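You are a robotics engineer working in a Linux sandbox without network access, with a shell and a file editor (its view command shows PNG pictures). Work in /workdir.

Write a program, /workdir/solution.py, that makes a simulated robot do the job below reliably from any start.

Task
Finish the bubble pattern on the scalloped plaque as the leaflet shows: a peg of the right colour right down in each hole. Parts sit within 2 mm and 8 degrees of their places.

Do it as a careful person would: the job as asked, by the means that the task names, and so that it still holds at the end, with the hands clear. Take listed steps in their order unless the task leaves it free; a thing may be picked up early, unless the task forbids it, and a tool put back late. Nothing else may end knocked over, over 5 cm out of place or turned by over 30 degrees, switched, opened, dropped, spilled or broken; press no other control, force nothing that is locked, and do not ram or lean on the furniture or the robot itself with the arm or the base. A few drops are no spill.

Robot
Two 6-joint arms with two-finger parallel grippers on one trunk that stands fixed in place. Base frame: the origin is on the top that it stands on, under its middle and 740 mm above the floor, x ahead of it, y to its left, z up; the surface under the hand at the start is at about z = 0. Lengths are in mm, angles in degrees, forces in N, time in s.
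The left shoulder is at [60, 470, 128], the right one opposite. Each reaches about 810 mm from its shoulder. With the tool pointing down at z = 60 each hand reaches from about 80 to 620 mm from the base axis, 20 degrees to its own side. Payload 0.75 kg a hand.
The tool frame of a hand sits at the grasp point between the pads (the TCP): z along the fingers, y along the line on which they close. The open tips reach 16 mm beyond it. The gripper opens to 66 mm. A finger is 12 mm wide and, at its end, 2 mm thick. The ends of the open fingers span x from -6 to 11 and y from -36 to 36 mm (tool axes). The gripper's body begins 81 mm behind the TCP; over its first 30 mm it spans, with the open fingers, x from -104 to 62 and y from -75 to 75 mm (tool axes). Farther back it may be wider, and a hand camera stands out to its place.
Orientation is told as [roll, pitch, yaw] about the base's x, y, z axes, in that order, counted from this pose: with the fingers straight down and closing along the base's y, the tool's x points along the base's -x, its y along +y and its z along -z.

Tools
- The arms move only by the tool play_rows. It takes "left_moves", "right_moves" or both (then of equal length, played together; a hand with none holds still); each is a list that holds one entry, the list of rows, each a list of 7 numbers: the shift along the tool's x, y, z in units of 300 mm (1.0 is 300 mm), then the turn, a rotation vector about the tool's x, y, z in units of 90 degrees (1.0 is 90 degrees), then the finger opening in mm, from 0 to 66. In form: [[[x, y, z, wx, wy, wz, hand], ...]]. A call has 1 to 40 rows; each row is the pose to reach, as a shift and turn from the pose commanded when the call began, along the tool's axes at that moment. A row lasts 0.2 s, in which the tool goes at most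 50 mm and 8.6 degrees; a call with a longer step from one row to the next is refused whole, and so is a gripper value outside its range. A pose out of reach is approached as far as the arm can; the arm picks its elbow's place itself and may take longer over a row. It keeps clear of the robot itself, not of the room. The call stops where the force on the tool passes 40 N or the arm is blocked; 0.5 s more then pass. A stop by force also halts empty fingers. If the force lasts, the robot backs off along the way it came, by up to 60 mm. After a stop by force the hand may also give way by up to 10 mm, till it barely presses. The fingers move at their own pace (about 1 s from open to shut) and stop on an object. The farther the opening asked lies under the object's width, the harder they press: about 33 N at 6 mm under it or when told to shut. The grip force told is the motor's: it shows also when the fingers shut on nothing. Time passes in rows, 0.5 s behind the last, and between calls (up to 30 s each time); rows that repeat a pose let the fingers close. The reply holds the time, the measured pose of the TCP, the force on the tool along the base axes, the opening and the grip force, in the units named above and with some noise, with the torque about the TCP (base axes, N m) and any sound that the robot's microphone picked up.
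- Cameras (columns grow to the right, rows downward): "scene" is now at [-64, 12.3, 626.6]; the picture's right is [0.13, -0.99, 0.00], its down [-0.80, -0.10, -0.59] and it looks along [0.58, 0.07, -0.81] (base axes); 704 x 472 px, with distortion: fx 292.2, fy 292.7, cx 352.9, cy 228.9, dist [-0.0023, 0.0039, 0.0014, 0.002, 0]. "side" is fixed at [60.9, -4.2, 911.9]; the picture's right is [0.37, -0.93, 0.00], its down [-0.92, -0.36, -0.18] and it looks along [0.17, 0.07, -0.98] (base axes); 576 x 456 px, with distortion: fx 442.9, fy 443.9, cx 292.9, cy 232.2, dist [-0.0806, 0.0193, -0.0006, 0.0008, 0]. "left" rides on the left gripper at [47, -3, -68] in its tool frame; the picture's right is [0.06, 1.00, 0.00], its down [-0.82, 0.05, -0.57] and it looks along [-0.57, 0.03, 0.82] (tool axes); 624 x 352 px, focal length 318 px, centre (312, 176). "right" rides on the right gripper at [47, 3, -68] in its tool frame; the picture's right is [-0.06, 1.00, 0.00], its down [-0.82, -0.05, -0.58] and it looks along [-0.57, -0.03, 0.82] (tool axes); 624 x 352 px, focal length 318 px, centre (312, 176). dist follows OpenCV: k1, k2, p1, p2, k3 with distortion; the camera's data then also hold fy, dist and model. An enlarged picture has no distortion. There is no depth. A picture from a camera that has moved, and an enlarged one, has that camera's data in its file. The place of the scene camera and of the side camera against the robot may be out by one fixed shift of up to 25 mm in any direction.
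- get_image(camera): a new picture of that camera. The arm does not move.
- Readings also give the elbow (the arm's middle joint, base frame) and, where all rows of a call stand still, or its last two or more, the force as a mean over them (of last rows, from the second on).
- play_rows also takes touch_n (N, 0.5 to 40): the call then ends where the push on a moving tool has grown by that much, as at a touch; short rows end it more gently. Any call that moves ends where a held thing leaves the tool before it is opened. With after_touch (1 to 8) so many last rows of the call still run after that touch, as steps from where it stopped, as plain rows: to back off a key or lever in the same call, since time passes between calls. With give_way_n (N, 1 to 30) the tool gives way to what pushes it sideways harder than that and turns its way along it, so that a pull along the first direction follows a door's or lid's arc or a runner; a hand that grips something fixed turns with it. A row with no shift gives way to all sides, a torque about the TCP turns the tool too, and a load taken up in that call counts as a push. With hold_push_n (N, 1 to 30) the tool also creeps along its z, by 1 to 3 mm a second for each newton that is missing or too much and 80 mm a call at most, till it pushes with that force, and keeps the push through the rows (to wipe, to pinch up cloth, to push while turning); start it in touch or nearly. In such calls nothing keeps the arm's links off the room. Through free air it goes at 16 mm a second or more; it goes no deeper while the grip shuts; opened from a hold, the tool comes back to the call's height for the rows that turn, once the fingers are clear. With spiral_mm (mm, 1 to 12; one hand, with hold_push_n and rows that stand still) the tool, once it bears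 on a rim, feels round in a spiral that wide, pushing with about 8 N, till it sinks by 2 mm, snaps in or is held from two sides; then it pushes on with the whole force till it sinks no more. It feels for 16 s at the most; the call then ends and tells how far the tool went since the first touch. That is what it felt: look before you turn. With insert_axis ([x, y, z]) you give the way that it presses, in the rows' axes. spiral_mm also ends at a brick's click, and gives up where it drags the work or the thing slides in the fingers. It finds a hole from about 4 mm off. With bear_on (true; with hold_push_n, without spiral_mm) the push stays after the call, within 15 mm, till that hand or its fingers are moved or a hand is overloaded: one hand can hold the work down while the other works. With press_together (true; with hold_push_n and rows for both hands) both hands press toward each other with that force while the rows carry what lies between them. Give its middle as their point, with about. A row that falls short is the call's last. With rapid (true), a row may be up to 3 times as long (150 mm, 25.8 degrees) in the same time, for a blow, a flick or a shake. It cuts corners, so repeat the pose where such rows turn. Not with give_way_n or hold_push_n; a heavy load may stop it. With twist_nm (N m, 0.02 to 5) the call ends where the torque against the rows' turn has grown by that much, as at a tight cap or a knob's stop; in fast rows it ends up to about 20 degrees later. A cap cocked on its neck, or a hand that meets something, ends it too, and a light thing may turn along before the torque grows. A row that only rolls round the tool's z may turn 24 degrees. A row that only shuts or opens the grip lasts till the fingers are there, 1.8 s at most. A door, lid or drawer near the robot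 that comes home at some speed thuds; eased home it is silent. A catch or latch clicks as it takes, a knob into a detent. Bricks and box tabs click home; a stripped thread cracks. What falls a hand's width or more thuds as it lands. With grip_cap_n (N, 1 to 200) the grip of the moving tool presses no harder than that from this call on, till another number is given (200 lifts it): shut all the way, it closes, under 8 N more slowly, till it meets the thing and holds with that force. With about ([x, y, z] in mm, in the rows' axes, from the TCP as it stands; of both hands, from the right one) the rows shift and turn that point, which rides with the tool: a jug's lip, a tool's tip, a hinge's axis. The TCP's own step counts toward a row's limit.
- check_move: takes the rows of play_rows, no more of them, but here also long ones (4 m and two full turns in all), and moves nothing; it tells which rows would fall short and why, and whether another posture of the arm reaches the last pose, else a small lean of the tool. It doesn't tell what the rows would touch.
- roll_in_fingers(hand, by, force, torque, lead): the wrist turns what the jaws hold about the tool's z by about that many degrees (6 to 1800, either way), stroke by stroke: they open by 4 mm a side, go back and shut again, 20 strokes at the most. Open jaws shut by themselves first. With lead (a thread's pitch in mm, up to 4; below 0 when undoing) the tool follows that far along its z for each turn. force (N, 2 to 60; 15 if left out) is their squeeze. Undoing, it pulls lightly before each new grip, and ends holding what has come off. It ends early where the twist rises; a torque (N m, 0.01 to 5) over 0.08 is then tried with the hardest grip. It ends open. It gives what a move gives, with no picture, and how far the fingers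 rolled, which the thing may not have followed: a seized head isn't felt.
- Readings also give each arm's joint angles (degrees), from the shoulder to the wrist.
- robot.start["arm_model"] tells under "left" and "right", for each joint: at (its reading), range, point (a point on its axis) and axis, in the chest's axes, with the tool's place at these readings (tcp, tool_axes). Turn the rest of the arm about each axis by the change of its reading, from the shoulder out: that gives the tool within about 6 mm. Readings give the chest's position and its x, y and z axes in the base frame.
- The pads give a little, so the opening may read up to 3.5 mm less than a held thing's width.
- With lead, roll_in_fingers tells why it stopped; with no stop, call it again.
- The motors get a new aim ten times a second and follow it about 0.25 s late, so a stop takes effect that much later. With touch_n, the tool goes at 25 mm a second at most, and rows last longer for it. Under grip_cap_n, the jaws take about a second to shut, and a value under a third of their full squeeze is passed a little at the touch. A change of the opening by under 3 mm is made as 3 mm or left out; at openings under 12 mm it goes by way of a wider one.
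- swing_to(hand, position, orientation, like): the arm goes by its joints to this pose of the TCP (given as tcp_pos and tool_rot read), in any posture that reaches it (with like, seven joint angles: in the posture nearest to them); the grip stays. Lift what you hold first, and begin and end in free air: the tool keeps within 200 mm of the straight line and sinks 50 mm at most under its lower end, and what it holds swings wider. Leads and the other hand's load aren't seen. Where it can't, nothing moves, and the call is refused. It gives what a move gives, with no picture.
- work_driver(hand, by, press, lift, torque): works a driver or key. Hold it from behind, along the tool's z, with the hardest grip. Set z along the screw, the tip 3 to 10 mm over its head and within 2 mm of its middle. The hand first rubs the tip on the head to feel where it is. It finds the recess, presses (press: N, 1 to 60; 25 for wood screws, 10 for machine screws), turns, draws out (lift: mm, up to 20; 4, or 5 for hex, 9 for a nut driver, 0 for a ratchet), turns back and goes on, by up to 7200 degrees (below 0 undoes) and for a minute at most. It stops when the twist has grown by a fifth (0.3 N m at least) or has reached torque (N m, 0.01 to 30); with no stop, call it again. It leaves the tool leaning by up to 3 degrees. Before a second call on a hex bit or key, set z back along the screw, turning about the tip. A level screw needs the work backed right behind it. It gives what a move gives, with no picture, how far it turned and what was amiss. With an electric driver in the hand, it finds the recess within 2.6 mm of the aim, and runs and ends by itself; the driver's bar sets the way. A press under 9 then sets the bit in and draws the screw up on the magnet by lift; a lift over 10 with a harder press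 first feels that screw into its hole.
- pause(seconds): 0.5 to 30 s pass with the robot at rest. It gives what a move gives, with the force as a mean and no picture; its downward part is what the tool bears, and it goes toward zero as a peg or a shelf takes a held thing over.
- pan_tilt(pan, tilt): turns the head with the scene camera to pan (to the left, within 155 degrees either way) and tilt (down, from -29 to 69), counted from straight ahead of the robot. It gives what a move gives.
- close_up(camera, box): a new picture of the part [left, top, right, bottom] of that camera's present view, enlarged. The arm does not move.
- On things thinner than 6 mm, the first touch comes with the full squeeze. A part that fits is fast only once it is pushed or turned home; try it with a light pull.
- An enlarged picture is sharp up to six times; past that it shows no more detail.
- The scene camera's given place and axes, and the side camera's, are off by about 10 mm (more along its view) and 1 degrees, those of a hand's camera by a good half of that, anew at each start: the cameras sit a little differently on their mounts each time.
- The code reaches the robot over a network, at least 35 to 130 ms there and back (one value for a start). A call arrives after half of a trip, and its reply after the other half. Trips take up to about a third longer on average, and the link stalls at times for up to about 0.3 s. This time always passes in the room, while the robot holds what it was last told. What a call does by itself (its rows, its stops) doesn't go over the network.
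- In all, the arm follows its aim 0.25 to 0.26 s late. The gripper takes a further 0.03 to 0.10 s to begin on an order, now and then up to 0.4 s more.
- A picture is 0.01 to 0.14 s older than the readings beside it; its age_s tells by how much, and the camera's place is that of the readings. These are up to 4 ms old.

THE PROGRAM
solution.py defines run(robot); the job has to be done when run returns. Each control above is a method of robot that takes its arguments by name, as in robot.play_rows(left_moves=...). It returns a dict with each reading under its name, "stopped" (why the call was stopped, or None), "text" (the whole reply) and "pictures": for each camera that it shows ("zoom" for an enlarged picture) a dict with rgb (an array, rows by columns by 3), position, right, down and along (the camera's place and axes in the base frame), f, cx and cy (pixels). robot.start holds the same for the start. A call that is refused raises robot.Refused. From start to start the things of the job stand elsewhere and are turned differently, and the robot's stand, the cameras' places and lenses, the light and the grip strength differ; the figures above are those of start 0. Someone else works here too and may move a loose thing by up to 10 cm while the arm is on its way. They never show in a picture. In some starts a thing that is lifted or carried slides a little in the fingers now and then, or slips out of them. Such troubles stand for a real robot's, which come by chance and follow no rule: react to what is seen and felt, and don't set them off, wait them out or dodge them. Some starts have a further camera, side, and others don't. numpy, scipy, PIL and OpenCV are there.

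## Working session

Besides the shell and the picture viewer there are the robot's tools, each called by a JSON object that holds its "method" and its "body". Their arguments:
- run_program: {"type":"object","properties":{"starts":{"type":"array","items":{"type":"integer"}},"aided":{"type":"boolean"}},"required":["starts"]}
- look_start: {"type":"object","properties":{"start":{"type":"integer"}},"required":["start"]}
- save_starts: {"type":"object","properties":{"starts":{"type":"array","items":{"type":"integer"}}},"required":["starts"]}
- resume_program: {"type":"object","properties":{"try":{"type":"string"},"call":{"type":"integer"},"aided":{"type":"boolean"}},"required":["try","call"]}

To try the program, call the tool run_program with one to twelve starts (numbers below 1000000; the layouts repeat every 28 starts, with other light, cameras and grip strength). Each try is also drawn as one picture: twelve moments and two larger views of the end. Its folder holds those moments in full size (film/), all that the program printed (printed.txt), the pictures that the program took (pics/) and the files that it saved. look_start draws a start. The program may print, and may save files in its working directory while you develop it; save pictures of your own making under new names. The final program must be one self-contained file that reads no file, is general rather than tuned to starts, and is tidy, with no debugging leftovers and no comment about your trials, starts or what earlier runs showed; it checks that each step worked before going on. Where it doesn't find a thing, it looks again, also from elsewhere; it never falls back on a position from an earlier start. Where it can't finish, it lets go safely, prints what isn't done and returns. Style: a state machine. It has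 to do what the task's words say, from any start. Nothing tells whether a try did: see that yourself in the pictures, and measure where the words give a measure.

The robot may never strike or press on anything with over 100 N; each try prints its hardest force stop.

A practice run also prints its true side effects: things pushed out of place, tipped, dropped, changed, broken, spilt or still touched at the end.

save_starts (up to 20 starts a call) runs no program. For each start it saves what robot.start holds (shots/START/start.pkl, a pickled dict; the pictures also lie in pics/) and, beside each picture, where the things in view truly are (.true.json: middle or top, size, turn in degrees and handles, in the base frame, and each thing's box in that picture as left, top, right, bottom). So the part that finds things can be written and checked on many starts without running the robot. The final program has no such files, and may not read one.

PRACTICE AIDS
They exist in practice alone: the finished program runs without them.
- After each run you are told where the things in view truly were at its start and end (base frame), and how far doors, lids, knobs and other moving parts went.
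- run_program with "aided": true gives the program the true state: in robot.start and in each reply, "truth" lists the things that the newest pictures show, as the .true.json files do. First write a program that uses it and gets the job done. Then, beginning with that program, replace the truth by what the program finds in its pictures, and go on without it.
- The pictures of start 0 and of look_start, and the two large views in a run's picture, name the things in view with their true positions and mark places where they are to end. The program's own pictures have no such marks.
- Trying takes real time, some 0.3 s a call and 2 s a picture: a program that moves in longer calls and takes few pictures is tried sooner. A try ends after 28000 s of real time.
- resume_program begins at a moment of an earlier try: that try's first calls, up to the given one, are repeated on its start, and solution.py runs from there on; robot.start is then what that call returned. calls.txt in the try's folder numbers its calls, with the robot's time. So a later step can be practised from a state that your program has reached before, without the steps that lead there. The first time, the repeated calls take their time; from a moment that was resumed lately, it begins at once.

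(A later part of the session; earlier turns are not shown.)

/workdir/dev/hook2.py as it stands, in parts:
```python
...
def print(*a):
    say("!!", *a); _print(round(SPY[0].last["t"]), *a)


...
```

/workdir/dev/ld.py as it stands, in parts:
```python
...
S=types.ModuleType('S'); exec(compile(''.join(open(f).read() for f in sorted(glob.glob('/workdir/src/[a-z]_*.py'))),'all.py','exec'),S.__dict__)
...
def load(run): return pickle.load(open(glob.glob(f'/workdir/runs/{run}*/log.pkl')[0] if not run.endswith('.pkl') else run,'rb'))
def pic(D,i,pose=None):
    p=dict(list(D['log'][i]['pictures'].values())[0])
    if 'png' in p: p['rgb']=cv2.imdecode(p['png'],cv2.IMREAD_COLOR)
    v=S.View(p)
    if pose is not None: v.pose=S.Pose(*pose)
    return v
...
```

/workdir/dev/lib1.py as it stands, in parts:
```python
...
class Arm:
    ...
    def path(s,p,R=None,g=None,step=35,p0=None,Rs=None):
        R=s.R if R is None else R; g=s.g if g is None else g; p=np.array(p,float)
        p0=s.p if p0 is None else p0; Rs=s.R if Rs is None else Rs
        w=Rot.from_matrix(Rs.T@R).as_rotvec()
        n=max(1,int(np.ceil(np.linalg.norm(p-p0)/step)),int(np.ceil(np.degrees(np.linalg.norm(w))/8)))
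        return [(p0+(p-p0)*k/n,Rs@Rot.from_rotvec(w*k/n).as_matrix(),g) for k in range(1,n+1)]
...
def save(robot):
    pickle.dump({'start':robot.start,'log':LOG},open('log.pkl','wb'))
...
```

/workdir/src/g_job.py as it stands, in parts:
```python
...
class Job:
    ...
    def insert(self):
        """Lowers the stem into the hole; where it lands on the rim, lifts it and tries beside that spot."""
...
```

```bash
cd /workdir; awk '/MEASURE.* pink/{p=1} p' runs/021_start0/trace.txt | cut -c1-230 | sed -n 1,125p
```

```text
MEASURE call 353 t 635 right pink [249.7 -55.4  13. ]
   orient 94 51:tilt 151@-95 z10 38:tilt 162@-80 z10 38:tilt 155@113 z10
   identify 95 2 False [253.  -56.3  10. ] tilt 151@-95 [true [253.0, -57.0, 13.0] tilt 151]
   orient 96 70:tilt 152@-98 z10 57:tilt 136@-91 z10 49:tilt 165@-75 z11
   identify 97 3 True [253.  -56.2  10.1] tilt 152@-98 [true [253.0, -57.0, 13.0] tilt 151]
   grasp stem lean 150 [ 65.  27.  89.   1.  63. -20.]
PICK call 359 t 652 right
   locate 98 shift [ 0.3 -0.3  0. ] clear 0.67 
     move 361 z 30.3 miss [ 1.4 -0.6  2. ] F [-3.2 -9.   0. ] w 17.4
     move 362 z 17.9 miss [ 0.4 -0.3  1.5] F [-4.1 -9.8 -0.5] w 17.4
     move 364 z 32.3 miss [1.5 0.4 1.6] F [ 1.  -0.3 -6. ] w 4.3
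HAND_OVER call 365 t 662 right held [ 9.9  0.  25. ] [28.6  0.1 49.7] hole 8
     move 371 z 134.6 miss [ 0.1  0.9 -1.8] F [ 12.  -12.7  -1.5] w 36.0
   locate 99 shift [-0.4 -0.4  0.9] clear 0.83 [true [237.0, -5.0, 121.0] tilt 89]
     move 373 z 128.6 miss [ 0.2  0.8 -2.1] F [-3.   3.8  2.1] w 36.0
     move 374 z 122.6 miss [ 0.7  0.5 -0. ] F [-0.2  0.5  2.4] w 36.0
     move 377 z 138.0 miss [0.9 0.3 0.3] F [ 0.5  7.9 -3.2] w 24.4
INSPECT call 378 t 696 left held [ 2.7  0.  14.9] [ 28.2  -2.1 -49.8] hole 8
   TEXT 383 right hand out of reach, approached as far as the arm can: row 7 (row 7: the arm would meet the other arm; short by 10.0 mm and 3.0 degrees)
!! INSPECT: the right arm was stopped on its way
RECOVER call 384 t 723 left held [ 2.7  0.  14.9] [ 28.2  -2.1 -49.8] hole 8
SURVEY call 385 t 724 left held [ 2.7  0.  14.9] [ 28.2  -2.1 -49.8] hole 8
   plaque 100 confirm 52 spots (52, 13, array([309.1,  63.8,  15. ]), 0.0)
   filled [0, 1, 2, 3, 4, 5, 6, 7, 8, 9] loose [('ye', 323, -162, 23), ('ye', 246, 234, 23), ('pi', 313, 310, 23), ('pi', 353, 324, 23)] holders 2 leaflet [458.  34.   0.]
AIM call 397 t 739 left held [ 2.7  0.  14.9] [ 28.2  -2.1 -49.8] hole 8
   plaque 111 confirm 18 spots (17, 3, array([309.1,  63.3,  14.5]), 0.3)
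   locate 112 shift [ 0.6  0.5 -0. ] clear 0.73 [true [256.0, 107.0, 50.0] tilt 7]
INSERT call 400 t 748 left held [ 2.8  0.8 14.9] [ 28.2  -2.1 -49.8] hole 12
     move 400 z 36.5 miss [0.  0.2 0. ] F [-5.3 12.2  1.2] w 22.3
     move 401 z 29.9 miss [0.1 0.3 0.2] F [-5.1 11.6 -0.4] w 22.3
     move 402 z 24.4 miss [-0.2  0.4 -0.5] F [-0.4  1.8  1.3] w 22.3
     move 403 z 21.9 miss [-0.3  0.4 -1. ] F [ 2.9 -4.1  3.4] w 22.3
     move 404 z 19.4 miss [-0.2  0.4 -0.4] F [0.8 1.  3.3] w 22.3
     move 405 z 17.1 miss [-0.2  0.3  0.6] F [ 1.5 -0.2  6.3] w 22.3
   locate 113 shift [ 0.1  0.  -0. ] clear 0.76 [true [253.0, 104.0, 19.0] tilt 2]
RELEASE call 407 t 754 left held [ 3.2  0.6 13.8] [ 28.4  -1.8 -49.7] hole 12
   locate 114 shift [0.4 0.1 0. ] clear 0.76 [true [253.0, 104.0, 18.0] tilt 0]
CHOOSE call 410 t 758 left
MEASURE call 410 t 758 left pink [312.7 310.2  23. ]
   identify 115 2 True [313.  310.1  24.7] tilt 0@-101 [true [318.0, 307.0, 21.0] tilt 0]
   grasp head lean 0 [ 34.   2. 127.  -3.  49.   6.]
PICK call 414 t 770 left
   locate 116 shift [0.2 0.2 0. ] clear 0.79 
     move 416 z 33.9 miss [ 0.4 -0.3  0.4] F [-6.2  4.8 -0.6] w 36.0
     move 417 z 21.7 miss [ 0.1  0.6 -0.2] F [-5.4  4.   0.6] w 36.0
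     move 419 z 34.8 miss [ 0.  -0.4 -0.5] F [-0.2  1.7 -6.5] w 22.3
AIM call 420 t 780 left held [ 3.1  0.  12.8] [  0.2   0.1 -57.3] hole 12
   plaque 117 confirm 6 spots (6, 3, array([309.3,  63.4,  15.1]), 0.1)
   locate 118 shift [ 0.3  0.8 -0.3] clear 0.81 [true [251.0, 61.0, 48.0] tilt 5]
INSERT call 423 t 786 left held [ 3.7  0.7 13.1] [  0.2   0.1 -57.3] hole 11
     move 423 z 36.2 miss [0.3 0.9 0.1] F [-2.4 10.1 -0.3] w 22.3
     move 424 z 29.7 miss [-0.5 -0.3  0.3] F [-3.8 11.4 -0.3] w 22.3
     move 425 z 24.1 miss [ 0.3 -0.4  0.8] F [ 0.7 -1.   3.5] w 22.3
     move 426 z 21.6 miss [-0.4 -0.4  0.8] F [ 1.5 -1.1  3.7] w 22.3
     move 427 z 19.1 miss [-0.2 -0.5  0.9] F [-4.  11.2  1.1] w 22.3
     move 428 z 16.8 miss [ 0.  -0.5  1.3] F [1.1 0.7 6.8] w 22.3
   locate 119 shift [-0.7 -0.1 -0.2] clear 0.70 [true [248.0, 57.0, 19.0] tilt 0]
RELEASE call 430 t 792 left held [ 3.9  0.6 12.7] [  0.1  -0.  -57.3] hole 11
   locate 120 shift [-0.1 -0.3  0. ] clear 0.76 [true [248.0, 57.0, 18.0] tilt 0]
CHOOSE call 433 t 796 left
MEASURE call 433 t 796 left pink [352.8 323.6  23. ]
   identify 121 2 True [353.7 325.9  24.4] tilt 0@-108 [true [359.0, 322.0, 21.0] tilt 0]
   grasp head lean 0 [ 28.   6. 121.  -3.  50.  -7.]
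PICK call 437 t 808 left
   locate 122 shift [ 0.3 -0.1  0. ] clear 0.80 
     move 439 z 33.6 miss [ 0.3 -0.3  0.5] F [-6.1  5.4 -0.7] w 36.0
     move 440 z 21.4 miss [-0.1 -0.2  0.6] F [-6.1  4.7  1.1] w 36.0
     move 442 z 34.5 miss [ 0.2 -0.6 -0.5] F [ 0.3  1.8 -5.7] w 22.3
AIM call 443 t 818 left held [ 2.9  0.  13.6] [ -0.1   0.  -57.3] hole 11
   plaque 123 confirm 12 spots (12, 3, array([309.3,  63.2,  14.9]), 0.2)
   locate 124 shift [ 1.1  0.6 -0.6] clear 0.82 [true [261.0, 15.0, 47.0] tilt 5]
INSERT call 446 t 824 left held [ 4.1  0.6 14.2] [ -0.1   0.  -57.3] hole 10
     move 446 z 37.1 miss [-0.3  0.   0.8] F [-4.2 12.7 -1.3] w 22.3
     move 447 z 30.6 miss [ 0.3  0.3 -0.4] F [-3.5 11.2  0.5] w 22.3
     move 448 z 25.0 miss [-0.4  0.6 -1.1] F [1.  0.8 3. ] w 22.3
     move 449 z 22.5 miss [ 0.2  0.2 -0.2] F [ 1.7 -2.1  3.2] w 22.3
     move 450 z 20.0 miss [-0.4  0.3  0.7] F [ 1.7 -1.8  3.5] w 22.3
     move 451 z 17.7 miss [-0.2 -0.1  1.5] F [1.1 1.2 7.3] w 22.3
   locate 125 shift [-0.2  0.1  0. ] clear 0.76 [true [258.0, 11.0, 19.0] tilt 0]
RELEASE call 453 t 831 left held [ 3.9  0.6 13.9] [  0.   -0.1 -57.3] hole 10
   locate 126 shift [-0.2 -0.2  0. ] clear 0.67 [true [258.0, 11.0, 18.0] tilt 0]
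CHOOSE call 456 t 835 left
SURVEY call 456 t 835 left
   plaque 127 confirm 52 spots (52, 10, array([309.1,  63.8,  15. ]), 0.0)
   filled [0, 1, 2, 3, 4, 5, 6, 7, 8, 9, 10, 11, 12] loose [('ye', 322, -161, 23), ('ye', 246, 234, 23)] holders 2 leaflet [458.  34.   0.]
CHOOSE call 465 t 842 left
FINISH call 465 t 842 left
!! Done: every hole has its peg.
```

```bash
cd /workdir && grep -v "^     move" runs/021_start21/trace.txt | cut -c1-250 | awk '/^(SURVEY|SEARCH|HAND_OVER|INSPECT|!!|MEASURE)|filled|identify|orient|STOP|grasp/' | head -90; echo; grep -B7 -A8 "STOP" runs/021_start12/trace.txt | cut -c1-250
```

```text
SURVEY call 40 t 91 left
   filled [] loose [('bl', 84, -269, 13), ('ye', 156, -181, 23), ('re', 116, -198, 23), ('gr', 58, -174, 23), ('pi', 100, -158, 23), ('gr', 180, -123, 23), ('re', 138, -139, 23), ('bl', 342, 246, 23), ('gr', 301, 257, 23), ('bl', 268, 312, 23), ('re'
MEASURE call 48 t 91 left blue [342.5 246.5  23. ]
   identify 19 2 True [345.  246.7  22.7] tilt 0@17 [true [342.0, 246.0, 20.0] tilt 0]
   grasp head lean 0 [ 36.  12. 114.   5.  56.  -4.]
MEASURE call 71 t 132 left blue [268.1 311.9  23. ]
   identify 25 2 True [270.4 312.8  23.2] tilt 0@63 [true [266.0, 311.0, 20.0] tilt 0]
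   grasp head lean 0 [ 35.  -4. 135.   5.  51.  -5.]
MEASURE call 96 t 178 right blue [  84.3 -269.3   13. ]
   orient 31 67:tilt 150@-64 z9 52:tilt 15@-3 z10 51:tilt 20@-25 z10
   identify 32 2 False [  89.8 -274.1    8.5] tilt 150@-64 [true [86.0, -273.0, 12.0] tilt 151]
   orient 33 94:tilt 150@-64 z9 79:tilt 22@-67 z10 77:tilt 11@2 z10
   identify 34 3 True [  89.9 -274.1    8.5] tilt 150@-64 [true [86.0, -273.0, 12.0] tilt 151]
   grasp stem lean 140 [ 64.   1. 137.  18.  66.  80.]
HAND_OVER call 108 t 212 right held [-6.   0.  22.3] [-36.8  -0.2  43.9] hole 1
INSPECT call 122 t 253 left held [ 3.2  0.  13.8] [ 22.2   2.2 -52.8] hole 1
   orient 37 42:tilt 0@150 z96 41:tilt 13@29 z96 30:tilt 19@-143 z97
MEASURE call 149 t 319 left red [384.1 236.1  23. ]
   identify 42 2 True [387.2 236.3  21.5] tilt 0@147 [true [384.0, 237.0, 19.0] tilt 0]
   grasp head lean 0 [ 33.  18. 104.   5.  59.  33.]
MEASURE call 173 t 366 left red [309.7 301.5  23. ]
   identify 48 2 True [312.4 302.7  22.8] tilt 0@69 [true [309.0, 302.0, 19.0] tilt 0]
   grasp head lean 0 [ 31.   2. 127.   5.  53.  -1.]
MEASURE call 197 t 412 right red [ 115.9 -197.8   23. ]
   identify 54 2 True [ 119.1 -200.6   23.6] tilt 0@-119 [true [117.0, -201.0, 19.0] tilt 0]
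   grasp head lean 12 [ 77.   6. 124.  -0.  63.   2.]
MEASURE call 226 t 462 right red [ 138.2 -139.3   23. ]
   identify 60 2 True [ 140.5 -140.5   23.1] tilt 0@-122 [true [139.0, -141.0, 19.0] tilt 0]
   grasp head lean 0 [ 76.   8. 119.  -1.  53.   4.]
MEASURE call 249 t 500 right green [  57.9 -174.    23. ]
   identify 66 2 True [  59.7 -175.3   23.5] tilt 0@7 [true [58.0, -176.0, 20.0] tilt 0]
   grasp head lean 0 [ 90.   1. 129.  -1.  51.  -6.]
MEASURE call 272 t 540 right green [ 179.8 -122.9   23. ]
   identify 72 2 True [ 181.2 -122.7   23.9] tilt 0@3 [true [179.0, -124.0, 20.0] tilt 0]
   grasp head lean 0 [ 71.  13. 113.  -1.  56.  -6.]
MEASURE call 298 t 588 left green [300.8 256.9  23. ]
   identify 78 2 True [301.8 257.4  23. ] tilt 0@121 [true [298.0, 256.0, 20.0] tilt 0]
   grasp head lean 0 [ 39.   5. 123.   5.  54.  -1.]
MEASURE call 326 t 631 left pink [354.4 292.6  23. ]
   identify 84 2 True [355.  291.6  22.8] tilt 0@179 [true [352.0, 291.0, 21.0] tilt 0]
   grasp head lean 0 [ 29.   9. 117.   5.  55.   2.]
MEASURE call 350 t 671 left pink [396.  280.7  23. ]
   identify 90 2 True [398.  280.9  22.2] tilt 0@-175 [true [394.0, 281.0, 21.0] tilt 0]
   grasp head lean 0 [ 27.  16. 108.   5.  58.   5.]
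MEASURE call 374 t 718 right pink [  99.5 -157.6   23. ]
   identify 96 2 True [  99.3 -158.2   23.7] tilt 0@-41 [true [97.0, -159.0, 21.0] tilt 0]
   grasp head lean 0 [ 83.   4. 125.  -1.  52.   4.]
SURVEY call 398 t 760 right
   filled [0, 3, 4, 5, 6, 7, 8, 9, 10, 11, 12] loose [('ye', 155, -181, 23), ('bl', 282, 63, 20), ('bl', 301, 98, 20), ('ye', 256, 267, 23)] holders 3 leaflet [394. -38.   0.]
MEASURE call 407 t 768 left blue [281.8  63.3  20. ]
   orient 116 51:tilt 16@77 z19 50:tilt 7@29 z19 44:tilt 60@137 z18
   identify 117 2 True [283.2  63.8  19.3] tilt 0@-59 [true [282.0, 63.0, 17.0] tilt 0]
MEASURE call 411 t 784 left blue [301.2  97.7  20. ]
   orient 118 50:tilt 22@76 z19 47:tilt 6@-88 z19 45:tilt 164@-50 z17
   identify 119 2 False [301.5  97.5  19.1] tilt 22@76 [true [300.0, 97.0, 17.0] tilt 0]
   orient 120 63:tilt 8@-145 z19 62:tilt 38@133 z19 60:tilt 132@-60 z18
   identify 121 3 True [301.5  97.3  19.5] tilt 0@136 [true [300.0, 97.0, 17.0] tilt 0]
SURVEY call 417 t 804 left
   filled [0, 3, 4, 5, 6, 7, 8, 9, 10, 11, 12] loose [('ye', 155, -181, 23), ('bl', 280, 63, 20), ('bl', 298, 98, 20), ('ye', 256, 267, 23)] holders 3 leaflet [394. -38.   0.]
MEASURE call 426 t 812 right blue [280.3  63.3  20. ]
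   orient 136 49:tilt 3@-27 z20 48:tilt 10@-89 z21 47:tilt 17@167 z20
   identify 137 2 True [283.4  64.5  20.5] tilt 0@-48 [true [282.0, 63.0, 17.0] tilt 0]
MEASURE call 431 t 840 left blue [298.2  97.7  20. ]
   orient 138 50:tilt 5@-137 z19 50:tilt 24@63 z19 48:tilt 26@-177 z19
   identify 139 2 False [301.4  97.2  19. ] tilt 0@-134 [true [300.0, 97.0, 17.0] tilt 0]
   orient 140 67:tilt 5@-174 z19 66:tilt 24@68 z20 58:tilt 57@159 z19
   identify 141 3 True [301.6  97.3  19.4] tilt 0@-136 [true [300.0, 97.0, 17.0] tilt 0]
SURVEY call 437 t 858 left
   filled [0, 2, 3, 4, 5, 6, 7, 8, 9, 10, 11, 12] loose [('ye', 155, -181, 23), ('bl', 280, 63, 20), ('ye', 256, 266, 23)] holders 3 leaflet [394. -38.   0.]
SEARCH call 446 t 867 left
   filled [0, 2, 3, 4, 5, 6, 7, 8, 9, 10, 11, 12] loose [('ye', 155, -181, 23), ('bl', 280, 63, 20), ('ye', 256, 266, 23)] holders 3 leaflet [394. -38.   0.]
SEARCH call 462 t 875 left
   filled [0, 2, 3, 4, 5, 6, 7, 8, 9, 10, 11, 12] loose [('ye', 155, -181, 23), ('bl', 280, 63, 20), ('ye', 256, 266, 23), ('pi', 188, -70, 13), ('pi', -12, 32, 13)] holders 3 leaflet [394. -38.   0.]
MEASURE call 486 t 929 left blue [280.3  63.3  20. ]
   orient 156 52:tilt 19@77 z19 52:tilt 5@-93 z19 45:tilt 148@-62 z17
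   identify 157 2 True [283.   63.7  19.3] tilt 0@-73 [true [282.0, 63.0, 17.0] tilt 0]
SURVEY call 490 t 942 left
   filled [0, 2, 3, 4, 5, 6, 7, 8, 9, 10, 11, 12] loose [('ye', 155, -181, 23), ('bl', 283, 65, 20), ('ye', 256, 266, 23)] holders 3 leaflet [394. -38.   0.]
MEASURE call 501 t 952 right blue [283.3  64.8  20. ]
   orient 172 51:tilt 15@-145 z19 46:tilt 160@25 z17 46:tilt 9@17 z19
   identify 173 2 True [283.7  64.7  19.3] tilt 0@-72 [true [282.0, 63.0, 17.0] tilt 0]
SURVEY call 505 t 969 right
   filled [0, 2, 3, 4, 5, 6, 7, 8, 9, 10, 11, 12] loose [('ye', 155, -181, 23), ('bl', 283, 65, 20), ('ye', 256, 267, 23)] holders 3 leaflet [394. -38.   0.]
!! Not done: 1 blue hole(s) without a peg.
```

```bash
cd /workdir && grep -B4 -A3 "TEXT" runs/021_start12/trace.txt | cut -c1-250; cat > dev/tr.py <<'EOF'
import sys; sys.path.insert(0,'/workdir/dev')
from ld import *
D=load(sys.argv[1]); last={}
for i,d in enumerate(D['log']):
    for t in d.get('truth',[]):
        if 'peg' in t['name']: continue
        key=t['name']+(str(t['centre'][1]>0) if 'holder' in t['name'] else ''); v=np.array([*t['centre'][:2],t['yaw']])
        if key not in last or np.abs(v-last[key]).max()>1.5: print(i,d['call'],key,v); last[key]=v
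EOF
python3 dev/tr.py 021_start0; python3 dev/tr.py 021_start12; python3 dev/tr.py 021_start21; python3 - <<'EOF'
import sys; sys.path.insert(0,'/workdir/dev')
from ld import *
D=load('021_start21')
ks=[k for k,n in enumerate(D['notes']) if n['tag']=='locate' and n['state']=='survey' and n['peg'][0]=='blue']
for k in ks: n=D['notes'][k]; print(k,n['peg'][2],n['seen'][2]-n['peg'][2],n['clear'])
n=[n for n in D['notes'] if n['tag']=='plaque' and n['state']=='survey'][1]
Image.fromarray(pic(D,*n['view']).rgb).resize((1408,944)).save('dev/m.png')
EOF
```

```text
     move 106 z 25.7 miss [ 1.4 -0.3 -0.1] F [ 4.6 -5.  -0.4] w 32.9
     move 107 z 13.7 miss [0.8 0.6 0.6] F [ 4.9 -4.8  2.1] w 32.9
     move 109 z 26.7 miss [1.5 0.1 0.2] F [ 0.8 -0.1 -4.6] w 19.3
AIM call 110 t 220 right held [ 2.7  0.  15.8] [ 36.6  -0.  -44.1] hole 1
   TEXT 110 right hand out of reach, approached as far as the arm can: row 15 (row 15: the arm would meet the robot's body; short by 20.0 mm and 1.0 degrees)
!! AIM: the right arm was stopped on its way
RECOVER call 111 t 223 right held [ 2.7  0.  15.8] [ 36.6  -0.  -44.1] hole 0
SURVEY call 112 t 225 right held [ 2.7  0.  15.8] [ 36.6  -0.  -44.1] hole 0
--
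RELEASE call 256 t 466 right held [ 4.3  0.7 13. ] [ 11.8  -0.2 -56.1] hole 7
   locate 70 shift [-0.  -0.2  0. ] clear 0.82 [true [200.0, -101.0, 17.0] tilt 0]
CHOOSE call 259 t 470 right
MEASURE call 259 t 470 right green [ 73.8 -14.8  13. ]
   TEXT 261 right hand out of reach, approached as far as the arm can: row 22 (row 22: the arm would meet the robot's body; short by 7.0 mm and 3.0 degrees)
!! MEASURE: the right arm was stopped on its way
RECOVER call 262 t 480 right
SURVEY call 264 t 483 right
0 swing_to scalloped plaque [313.  67. -82.]
0 swing_to drop holderFalse [ 297. -146.  -78.]
1 swing_to drop holderTrue [305. 278. -70.]
59 play_rows plaque leaflet [554.  28. -90.]
327 play_rows scalloped plaque [311.  64. -81.]
332 play_rows scalloped plaque [310.  62. -80.]
0 swing_to scalloped plaque [217. -51. -88.]
0 swing_to plaque leaflet [456. -15. -91.]
1 swing_to drop holderFalse [ 205. -231.  -94.]
5 play_rows drop holderTrue [153. 194. -85.]
378 play_rows drop holderFalse [ 203. -230.  -93.]
0 swing_to scalloped plaque [234.  64. -83.]
0 swing_to plaque leaflet [488. -38. -90.]
0 swing_to drop holderTrue [ 325.  274. -103.]
7 play_rows drop holderFalse [ 128. -172.  -67.]
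103 [300.98  29.53  20.  ] [-0.36  0.7   0.  ] 0.32236866001273123
104 [283.35  63.84  20.  ] [0.4  0.58 0.  ] 0.2860546150477593
105 [301.94  97.57  20.  ] [ 0.31 -0.13  0.  ] 0.29378699169463623
123 [300.97  29.53  20.  ] [-0.38  0.63  0.  ] 0.3123531100955933
124 [283.34  63.84  20.  ] [0.39 0.6  0.  ] 0.2892150013141585
125 [301.94  97.57  20.  ] [ 0.35 -0.12  0.  ] 0.29940656381022823
143 [300.98  29.54  20.  ] [-0.35  0.64  0.  ] 0.3117901676704738
144 [283.35  63.85  20.  ] [0.37 0.63 0.  ] 0.29040933776891176
145 [301.94  97.58  20.  ] [ 0.21 -0.5   0.  ] 0.3174669284997211
159 [300.91  29.57  20.  ] [-0.31  0.62  0.  ] 0.32315472330248246
160 [283.28  63.88  20.  ] [0.36 0.61 0.  ] 0.2789272963128973
161 [301.88  97.61  20.  ] [ 0.19 -0.54  0.  ] 0.337894637132481
175 [300.92  29.57  20.  ] [-0.33  0.57  0.  ] 0.3114836716835144
176 [283.29  63.88  20.  ] [0.31 0.65 0.  ] 0.2766016140443644
177 [301.88  97.61  20.  ] [ 0.2  -0.47  0.  ] 0.3330374504279868
```

View /workdir/dev/m.png

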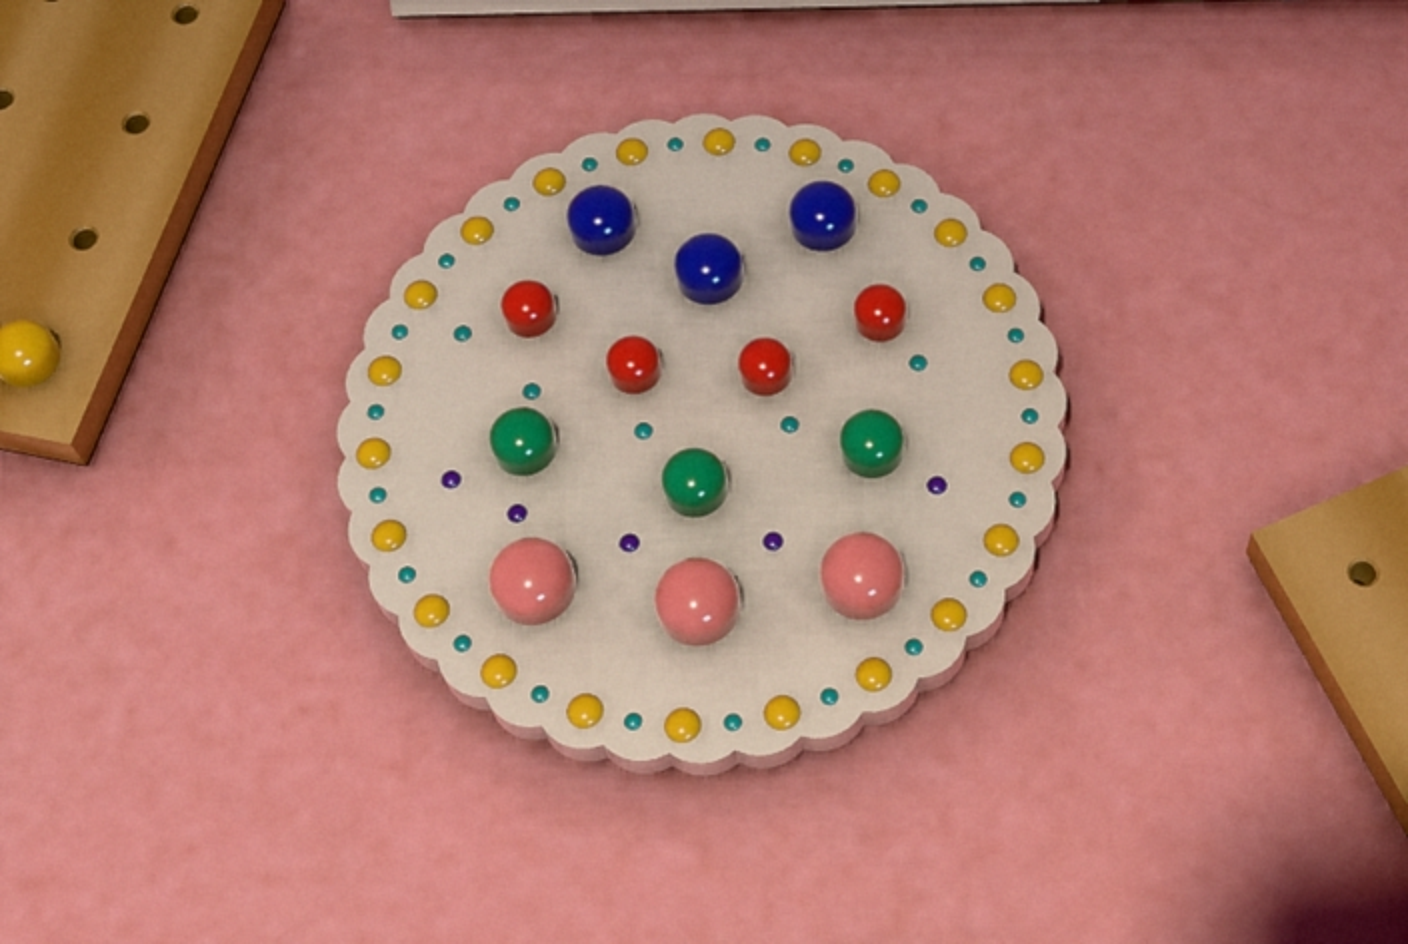

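```bash
cd /workdir && grep -B22 -A12 "move 332" runs/021_start0/trace.txt | cut -c1-200; grep -B12 -A6 "move 378\|move 377" runs/021_start12/trace.txt | cut -c1-200; python3 - <<'EOF'
import sys; sys.path.insert(0,'/workdir/dev')
from ld import *
for r in ('019','020_start13','021_start0','021_start12','021_start27'):
    D=load(r)
    for c in S.PATTERN:
        v=[(n['clear'],np.linalg.norm(n['seen'][2]-n['peg'][2])) for n in D['notes'] if n['tag']=='locate' and n['state']=='survey' and n['peg'][0]==c]
        print(r,c,np.min(v,0)[0].round(2),np.max(v,0)[1].round(2),end=' | ')
    print()
EOF
```

```text
     move 363 z 18.0 miss [ 0.3 -0.2  0.7] F [-2.4 15.2 -0.6] w 22.3
   locate 103 shift [-0.4  0.2 -0.2] clear 0.74 [true [155.0, -46.0, 20.0] tilt 0]
RELEASE call 365 t 662 left held [ 4.8 -0.2 13. ] [ -0.2  -0.2 -57.3] hole 11
   locate 104 shift [ 0.2 -0.2  0. ] clear 0.65 [true [154.0, -47.0, 18.0] tilt 0]
CHOOSE call 368 t 666 left
MEASURE call 369 t 674 right pink [ 178.3 -208.1   23. ]
   identify 105 2 True [ 179.3 -206.9   23.7] tilt 0@-155 [true [184.0, -206.0, 21.0] tilt 0]
   grasp head lean 0 [ 65.  -0. 129.   2.  50.  -4.]
PICK call 373 t 688 right
   locate 106 shift [-0.9  0.2  0. ] clear 0.76 
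     move 375 z 32.9 miss [-0.2  0.3  0.6] F [-1.9 -6.2 -0.3] w 36.1
     move 376 z 20.7 miss [1.3 0.8 0.2] F [-1.6 -6.4 -0.7] w 36.1
     move 378 z 34.0 miss [ 0.1  0.7 -0.4] F [ 0.4  0.3 -6.2] w 22.3
AIM call 379 t 699 right held [ 4.3  0.  13.2] [ -0.1  -0.1 -57.3] hole 11
   plaque 107 confirm 20 spots (18, 6, array([211.7, -52.4,  15.1]), 0.5)
   locate 108 shift [-0.7  0.2 -0.1] clear 0.75 [true [162.0, -95.0, 49.0] tilt 6]
INSERT call 382 t 702 right held [ 4.5  0.7 13.3] [ -0.1  -0.1 -57.3] hole 10
     move 382 z 36.7 miss [-0.2  0.4  0.5] F [-1.2 -7.6 -0.5] w 22.3
     move 383 z 30.1 miss [-0.6  1.2 -0.7] F [-1.3 -9.3 -0.5] w 22.3
019 blue 0.35 1.05 | 019 red 0.47 0.78 | 019 green 0.45 0.88 | 019 pink 0.55 0.5 | 
020_start13 blue 0.42 0.45 | 020_start13 red 0.48 0.8 | 020_start13 green 0.5 0.4 | 020_start13 pink 0.67 0.54 | 
021_start0 blue 0.34 0.59 | 021_start0 red 0.36 0.77 | 021_start0 green 0.4 0.47 | 021_start0 pink 0.58 0.55 | 
021_start12 blue 0.38 0.46 | 021_start12 red 0.49 0.69 | 021_start12 green 0.5 0.66 | 021_start12 pink 0.55 0.42 | 
021_start27 blue 0.31 0.41 | 021_start27 red 0.42 0.67 | 021_start27 green 0.39 0.58 | 021_start27 pink 0.56 0.49 | 
```

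```bash
cd /workdir && awk '/call (29[0-9]|3[0-5][0-9]) /{p=1} /call 353/{p=0} p' runs/021_start0/trace.txt | cut -c1-200; python3 - <<'EOF'
import sys; sys.path.insert(0,'/workdir/dev')
from ld import *
D=load('021_start0')
for i in range(324,336):
    d=D['log'][i]; print(i,d['call'],[ (t['name'][:5],t['centre'],t['tilt']) for t in d.get('truth',[]) if 'plaque' in t['name'][8:] or 'green' in t['name']])
EOF
```

```text
RELEASE call 295 t 529 right held [ 4.5 -0.2 12.3] [ -0.6   0.2 -57.3] hole 7
   locate 82 shift [-0.3  0.   0. ] clear 0.84 [true [301.0, 15.0, 17.0] tilt 0]
CHOOSE call 298 t 532 right
MEASURE call 298 t 532 right green [ 357.3 -108.2   23. ]
   identify 83 2 True [ 357.7 -107.8   22.9] tilt 0@-130 [true [357.0, -110.0, 20.0] tilt 0]
   grasp head lean 0 [50. 29. 85.  0. 66. -3.]
PICK call 302 t 543 right
   locate 84 shift [ 0.1  0.4 -0. ] clear 0.84 
     move 304 z 32.1 miss [0.6 0.5 0.4] F [-6.4 -7.2 -0.4] w 31.0
     move 305 z 19.9 miss [ 0.1 -0.1 -0.7] F [-6.1 -8.2  0.6] w 31.0
     move 307 z 32.4 miss [ 0.1 -0.   1.1] F [ 1.2  1.  -5.3] w 17.4
AIM call 308 t 554 right held [ 3.1  0.  12.3] [ -0.1   0.1 -57.3] hole 7
   plaque 85 confirm 14 spots (14, 6, array([311.3,  68.8,  15.4]), 0.1)
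   locate 86 shift [-0.2 -0.5 -0.4] clear 0.75 [true [290.0, 64.0, 48.0] tilt 5]
INSERT call 311 t 558 right held [ 3.7 -0.1 12.7] [ -0.1   0.1 -57.3] hole 8
     move 311 z 36.2 miss [-0.  -0.8  1.3] F [ -7.1 -18.6  -1.7] w 17.4
     move 312 z 29.6 miss [-0.7 -0.5  0.5] F [ -6.6 -19.4  -1.8] w 17.4
     move 313 z 24.1 miss [-0.6 -0.6  1.4] F [ 4.4  9.8 -1.9] w 17.4
     move 314 z 21.6 miss [ 1.1 -0.8  3.8] F [ -5.  -12.7   0.9] w 17.4
     move 315 z 32.1 miss [-0.5  0.2 -1. ] F [ -6.6 -16.5  -1.6] w 17.4
     move 316 z 36.2 miss [-1.   1.2 -0.1] F [ 8.9 20.3  0.5] w 17.4
     move 317 z 29.6 miss [-0.3  0.2 -0.1] F [ -7.9 -17.6  -1.2] w 17.4
     move 318 z 24.1 miss [ 0.8 -0.5  3.8] F [ 8.2 17.2 -0.2] w 17.4
     move 319 z 32.9 miss [-1.2  0.  -5.2] F [ -4.5 -12.1  -2.1] w 17.4
     move 320 z 36.3 miss [ 0.2  1.  -0.5] F [ 6.4 14.7 -1.5] w 17.4
     move 321 z 29.6 miss [-0.2 -0.2  0.2] F [ -6.8 -16.6  -0.5] w 17.4
     move 322 z 24.1 miss [ 0.5 -0.1  2.5] F [ 9.5 19.5  1. ] w 17.4
     move 323 z 32.1 miss [-0.3  0.4 -2.6] F [ -6.8 -14.8  -0.9] w 17.4
     move 324 z 36.1 miss [ 0.2  0.7 -0.8] F [ 8.3 21.9  0.7] w 17.4
     move 325 z 29.6 miss [-0.  -0.3 -0.3] F [ -7.9 -18.9  -2.4] w 17.4
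     move 326 z 24.1 miss [ 1.4 -0.3 -2.3] F [-2.9 -9.9  3.5] w 17.4
     move 327 z 21.6 miss [-1.9 -0.4  0.4] F [10.4 22.8 -2.8] w 17.4
     move 328 z 19.1 miss [-1.8 -0.  -2.6] F [0.8 1.6 7.9] w 17.4
     move 329 z 16.8 miss [-1.9 -0.  -0.2] F [ 3.6  5.7 10.9] w 17.4
   locate 87 shift [-1.4 -3.2 -2. ] clear 0.78 [true [287.0, 63.0, 17.0] tilt 0]
     move 331 z 32.0 miss [-0.2 -0.  -8.3] F [-4.6 -9.9 -6. ] w 17.4
INSPECT call 332 t 584 right held [ 3.5 -0.2 12.7] [  0.4   0.1 -57.3] hole 8
   orient 88 38:tilt 0@73 z96 25:tilt 18@-31 z95 23:tilt 33@-33 z95
AIM call 338 t 612 right held [ 5.3 -1.7 12.3] [ -0.1   0.2 -57.3] hole 8
   plaque 89 confirm 14 spots None
   plaque 90 confirm 19 spots (19, 8, array([308.9,  64. ,  15.1]), 0.2)
   locate 91 shift [-0.7 -1.6  0.3] clear 0.74 [true [291.0, 64.0, 95.0] tilt 6]
INSERT call 343 t 623 right held [ 4.5 -0.1 11.8] [ -0.1   0.2 -57.3] hole 8
     move 343 z 34.9 miss [-0.2 -0.  -3.1] F [-0.9 -4.   1.7] w 17.4
     move 344 z 28.5 miss [2. 0. 1.] F [1.3 1.2 0.6] w 17.4
     move 345 z 23.0 miss [ 0.3 -0.5 -0.2] F [0.7 2.6 3.5] w 17.4
     move 346 z 20.5 miss [ 1.  -0.7  1.5] F [-2.7 -7.6  1.4] w 17.4
     move 347 z 18.0 miss [ 0.3 -0.5  1.2] F [ 8.8 20.4 -0.1] w 17.4
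     move 348 z 15.7 miss [ 0.4 -0.8  2.2] F [ 8.4 20.6  0. ] w 17.4
   locate 92 shift [ 0.5  0.1 -0.3] clear 0.69 [true [286.0, 61.0, 18.0] tilt 1]
RELEASE call 350 t 631 right held [ 4.2 -0.1 12.5] [  0.1   0.2 -57.3] hole 8
   locate 93 shift [ 1.2 -0.6  0. ] clear 0.59 [true [286.0, 61.0, 17.0] tilt 0]
PICK call 359 t 652 right
   locate 98 shift [ 0.3 -0.3  0. ] clear 0.67 
     move 361 z 30.3 miss [ 1.4 -0.6  2. ] F [-3.2 -9.   0. ] w 17.4
     move 362 z 17.9 miss [ 0.4 -0.3  1.5] F [-4.1 -9.8 -0.5] w 17.4
     move 364 z 32.3 miss [1.5 0.4 1.6] F [ 1.  -0.3 -6. ] w 4.3
HAND_OVER call 365 t 662 right held [ 9.9  0.  25. ] [28.6  0.1 49.7] hole 8
     move 371 z 134.6 miss [ 0.1  0.9 -1.8] F [ 12.  -12.7  -1.5] w 36.0
   locate 99 shift [-0.4 -0.4  0.9] clear 0.83 [true [237.0, -5.0, 121.0] tilt 89]
     move 373 z 128.6 miss [ 0.2  0.8 -2.1] F [-3.   3.8  2.1] w 36.0
     move 374 z 122.6 miss [ 0.7  0.5 -0. ] F [-0.2  0.5  2.4] w 36.0
     move 377 z 138.0 miss [0.9 0.3 0.3] F [ 0.5  7.9 -3.2] w 24.4
INSPECT call 378 t 696 left held [ 2.7  0.  14.9] [ 28.2  -2.1 -49.8] hole 8
   TEXT 383 right hand out of reach, approached as far as the arm can: row 7 (row 7: the arm would meet the other arm; short by 10.0 mm and 3.0 degrees)
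!! INSPECT: the right arm was stopped on its way
RECOVER call 384 t 723 left held [ 2.7  0.  14.9] [ 28.2  -2.1 -49.8] hole 8
SURVEY call 385 t 724 left held [ 2.7  0.  14.9] [ 28.2  -2.1 -49.8] hole 8
   plaque 100 confirm 52 spots (52, 13, array([309.1,  63.8,  15. ]), 0.0)
   filled [0, 1, 2, 3, 4, 5, 6, 7, 8, 9] loose [('ye', 323, -162, 23), ('ye', 246, 234, 23), ('pi', 313, 310, 23), ('pi', 353, 324, 23)] holders 2 leaflet [458.  34.   0.]
AIM call 397 t 739 left held [ 2.7  0.  14.9] [ 28.2  -2.1 -49.8] hole 8
   plaque 111 confirm 18 spots (17, 3, array([309.1,  63.3,  14.5]), 0.3)
   locate 112 shift [ 0.6  0.5 -0. ] clear 0.73 [true [256.0, 107.0, 50.0] tilt 7]
INSERT call 400 t 748 left held [ 2.8  0.8 14.9] [ 28.2  -2.1 -49.8] hole 12
     move 400 z 36.5 miss [0.  0.2 0. ] F [-5.3 12.2  1.2] w 22.3
     move 401 z 29.9 miss [0.1 0.3 0.2] F [-5.1 11.6 -0.4] w 22.3
     move 402 z 24.4 miss [-0.2  0.4 -0.5] F [-0.4  1.8  1.3] w 22.3
     move 403 z 21.9 miss [-0.3  0.4 -1. ] F [ 2.9 -4.1  3.4] w 22.3
     move 404 z 19.4 miss [-0.2  0.4 -0.4] F [0.8 1.  3.3] w 22.3
     move 405 z 17.1 miss [-0.2  0.3  0.6] F [ 1.5 -0.2  6.3] w 22.3
   locate 113 shift [ 0.1  0.  -0. ] clear 0.76 [true [253.0, 104.0, 19.0] tilt 2]
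RELEASE call 407 t 754 left held [ 3.2  0.6 13.8] [ 28.4  -1.8 -49.7] hole 12
   locate 114 shift [0.4 0.1 0. ] clear 0.76 [true [253.0, 104.0, 18.0] tilt 0]
CHOOSE call 410 t 758 left
MEASURE call 410 t 758 left pink [312.7 310.2  23. ]
   identify 115 2 True [313.  310.1  24.7] tilt 0@-101 [true [318.0, 307.0, 21.0] tilt 0]
   grasp head lean 0 [ 34.   2. 127.  -3.  49.   6.]
PICK call 414 t 770 left
   locate 116 shift [0.2 0.2 0. ] clear 0.79 
     move 416 z 33.9 miss [ 0.4 -0.3  0.4] F [-6.2  4.8 -0.6] w 36.0
     move 417 z 21.7 miss [ 0.1  0.6 -0.2] F [-5.4  4.   0.6] w 36.0
     move 419 z 34.8 miss [ 0.  -0.4 -0.5] F [-0.2  1.7 -6.5] w 22.3
AIM call 420 t 780 left held [ 3.1  0.  12.8] [  0.2   0.1 -57.3] hole 12
   plaque 117 confirm 6 spots (6, 3, array([309.3,  63.4,  15.1]), 0.1)
   locate 118 shift [ 0.3  0.8 -0.3] clear 0.81 [true [251.0, 61.0, 48.0] tilt 5]
INSERT call 423 t 786 left held [ 3.7  0.7 13.1] [  0.2   0.1 -57.3] hole 11
     move 423 z 36.2 miss [0.3 0.9 0.1] F [-2.4 10.1 -0.3] w 22.3
     move 424 z 29.7 miss [-0.5 -0.3  0.3] F [-3.8 11.4 -0.3] w 22.3
     move 425 z 24.1 miss [ 0.3 -0.4  0.8] F [ 0.7 -1.   3.5] w 22.3
     move 426 z 21.6 miss [-0.4 -0.4  0.8] F [ 1.5 -1.1  3.7] w 22.3
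     move 427 z 19.1 miss [-0.2 -0.5  0.9] F [-4.  11.2  1.1] w 22.3
     move 428 z 16.8 miss [ 0.  -0.5  1.3] F [1.1 0.7 6.8] w 22.3
   locate 119 shift [-0.7 -0.1 -0.2] clear 0.70 [true [248.0, 57.0, 19.0] tilt 0]
RELEASE call 430 t 792 left held [ 3.9  0.6 12.7] [  0.1  -0.  -57.3] hole 11
   locate 120 shift [-0.1 -0.3  0. ] clear 0.76 [true [248.0, 57.0, 18.0] tilt 0]
CHOOSE call 433 t 796 left
MEASURE call 433 t 796 left pink [352.8 323.6  23. ]
   identify 121 2 True [353.7 325.9  24.4] tilt 0@-108 [true [359.0, 322.0, 21.0] tilt 0]
   grasp head lean 0 [ 28.   6. 121.  -3.  50.  -7.]
PICK call 437 t 808 left
   locate 122 shift [ 0.3 -0.1  0. ] clear 0.80 
     move 439 z 33.6 miss [ 0.3 -0.3  0.5] F [-6.1  5.4 -0.7] w 36.0
     move 440 z 21.4 miss [-0.1 -0.2  0.6] F [-6.1  4.7  1.1] w 36.0
     move 442 z 34.5 miss [ 0.2 -0.6 -0.5] F [ 0.3  1.8 -5.7] w 22.3
AIM call 443 t 818 left held [ 2.9  0.  13.6] [ -0.1   0.  -57.3] hole 11
   plaque 123 confirm 12 spots (12, 3, array([309.3,  63.2,  14.9]), 0.2)
   locate 124 shift [ 1.1  0.6 -0.6] clear 0.82 [true [261.0, 15.0, 47.0] tilt 5]
INSERT call 446 t 824 left held [ 4.1  0.6 14.2] [ -0.1   0.  -57.3] hole 10
     move 446 z 37.1 miss [-0.3  0.   0.8] F [-4.2 12.7 -1.3] w 22.3
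     move 447 z 30.6 miss [ 0.3  0.3 -0.4] F [-3.5 11.2  0.5] w 22.3
     move 448 z 25.0 miss [-0.4  0.6 -1.1] F [1.  0.8 3. ] w 22.3
     move 449 z 22.5 miss [ 0.2  0.2 -0.2] F [ 1.7 -2.1  3.2] w 22.3
     move 450 z 20.0 miss [-0.4  0.3  0.7] F [ 1.7 -1.8  3.5] w 22.3
     move 451 z 17.7 miss [-0.2 -0.1  1.5] F [1.1 1.2 7.3] w 22.3
   locate 125 shift [-0.2  0.1  0. ] clear 0.76 [true [258.0, 11.0, 19.0] tilt 0]
RELEASE call 453 t 831 left held [ 3.9  0.6 13.9] [  0.   -0.1 -57.3] hole 10
   locate 126 shift [-0.2 -0.2  0. ] clear 0.67 [true [258.0, 11.0, 18.0] tilt 0]
CHOOSE call 456 t 835 left
SURVEY call 456 t 835 left
   plaque 127 confirm 52 spots (52, 10, array([309.1,  63.8,  15. ]), 0.0)
   filled [0, 1, 2, 3, 4, 5, 6, 7, 8, 9, 10, 11, 12] loose [('ye', 322, -161, 23), ('ye', 246, 234, 23)] holders 2 leaflet [458.  34.   0.]
CHOOSE call 465 t 842 left
FINISH call 465 t 842 left
!! Done: every hole has its peg.
324 play_rows [('scall', [313.0, 67.0, 9.0], 0), ('green', [300.0, 118.0, 17.0], 0), ('green', [301.0, 15.0, 17.0], 0), ('green', [288.0, 64.0, 35.0], 2)]
325 play_rows [('scall', [313.0, 67.0, 9.0], 0), ('green', [300.0, 118.0, 17.0], 0), ('green', [301.0, 15.0, 17.0], 0), ('green', [288.0, 65.0, 29.0], 0)]
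326 play_rows [('scall', [313.0, 67.0, 9.0], 0), ('green', [300.0, 118.0, 17.0], 0), ('green', [301.0, 15.0, 17.0], 0), ('green', [288.0, 66.0, 22.0], 0)]
327 play_rows [('scall', [311.0, 64.0, 9.0], 0), ('green', [298.0, 115.0, 17.0], 0), ('green', [300.0, 12.0, 17.0], 0), ('green', [287.0, 63.0, 22.0], 1)]
328 play_rows [('scall', [311.0, 64.0, 9.0], 0), ('green', [298.0, 115.0, 17.0], 0), ('green', [300.0, 12.0, 17.0], 0), ('green', [287.0, 63.0, 17.0], 0)]
329 play_rows [('scall', [311.0, 64.0, 9.0], 0), ('green', [298.0, 115.0, 17.0], 0), ('green', [300.0, 12.0, 17.0], 0), ('green', [287.0, 63.0, 17.0], 0)]
330 close_up [('scall', [311.0, 64.0, 9.0], 0), ('green', [298.0, 115.0, 17.0], 0), ('green', [300.0, 12.0, 17.0], 0), ('green', [287.0, 63.0, 17.0], 0)]
331 play_rows [('scall', [311.0, 63.0, 9.0], 0), ('green', [298.0, 115.0, 17.0], 0), ('green', [300.0, 12.0, 17.0], 0), ('green', [287.0, 63.0, 24.0], 1)]
332 play_rows [('scall', [310.0, 62.0, 9.0], 0), ('green', [297.0, 113.0, 17.0], 0), ('green', [300.0, 10.0, 17.0], 0), ('green', [244.0, -82.0, 92.0], 1)]
333 play_rows [('scall', [310.0, 62.0, 9.0], 0), ('green', [297.0, 113.0, 17.0], 0), ('green', [300.0, 10.0, 17.0], 0), ('green', [244.0, -83.0, 92.0], 1)]
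334 close_up [('scall', [310.0, 62.0, 9.0], 0), ('green', [297.0, 113.0, 17.0], 0), ('green', [300.0, 10.0, 17.0], 0), ('green', [244.0, -83.0, 92.0], 1)]
335 play_rows [('scall', [310.0, 62.0, 9.0], 0), ('green', [297.0, 113.0, 17.0], 0), ('green', [300.0, 10.0, 17.0], 0), ('green', [244.0, -84.0, 93.0], 1)]
```

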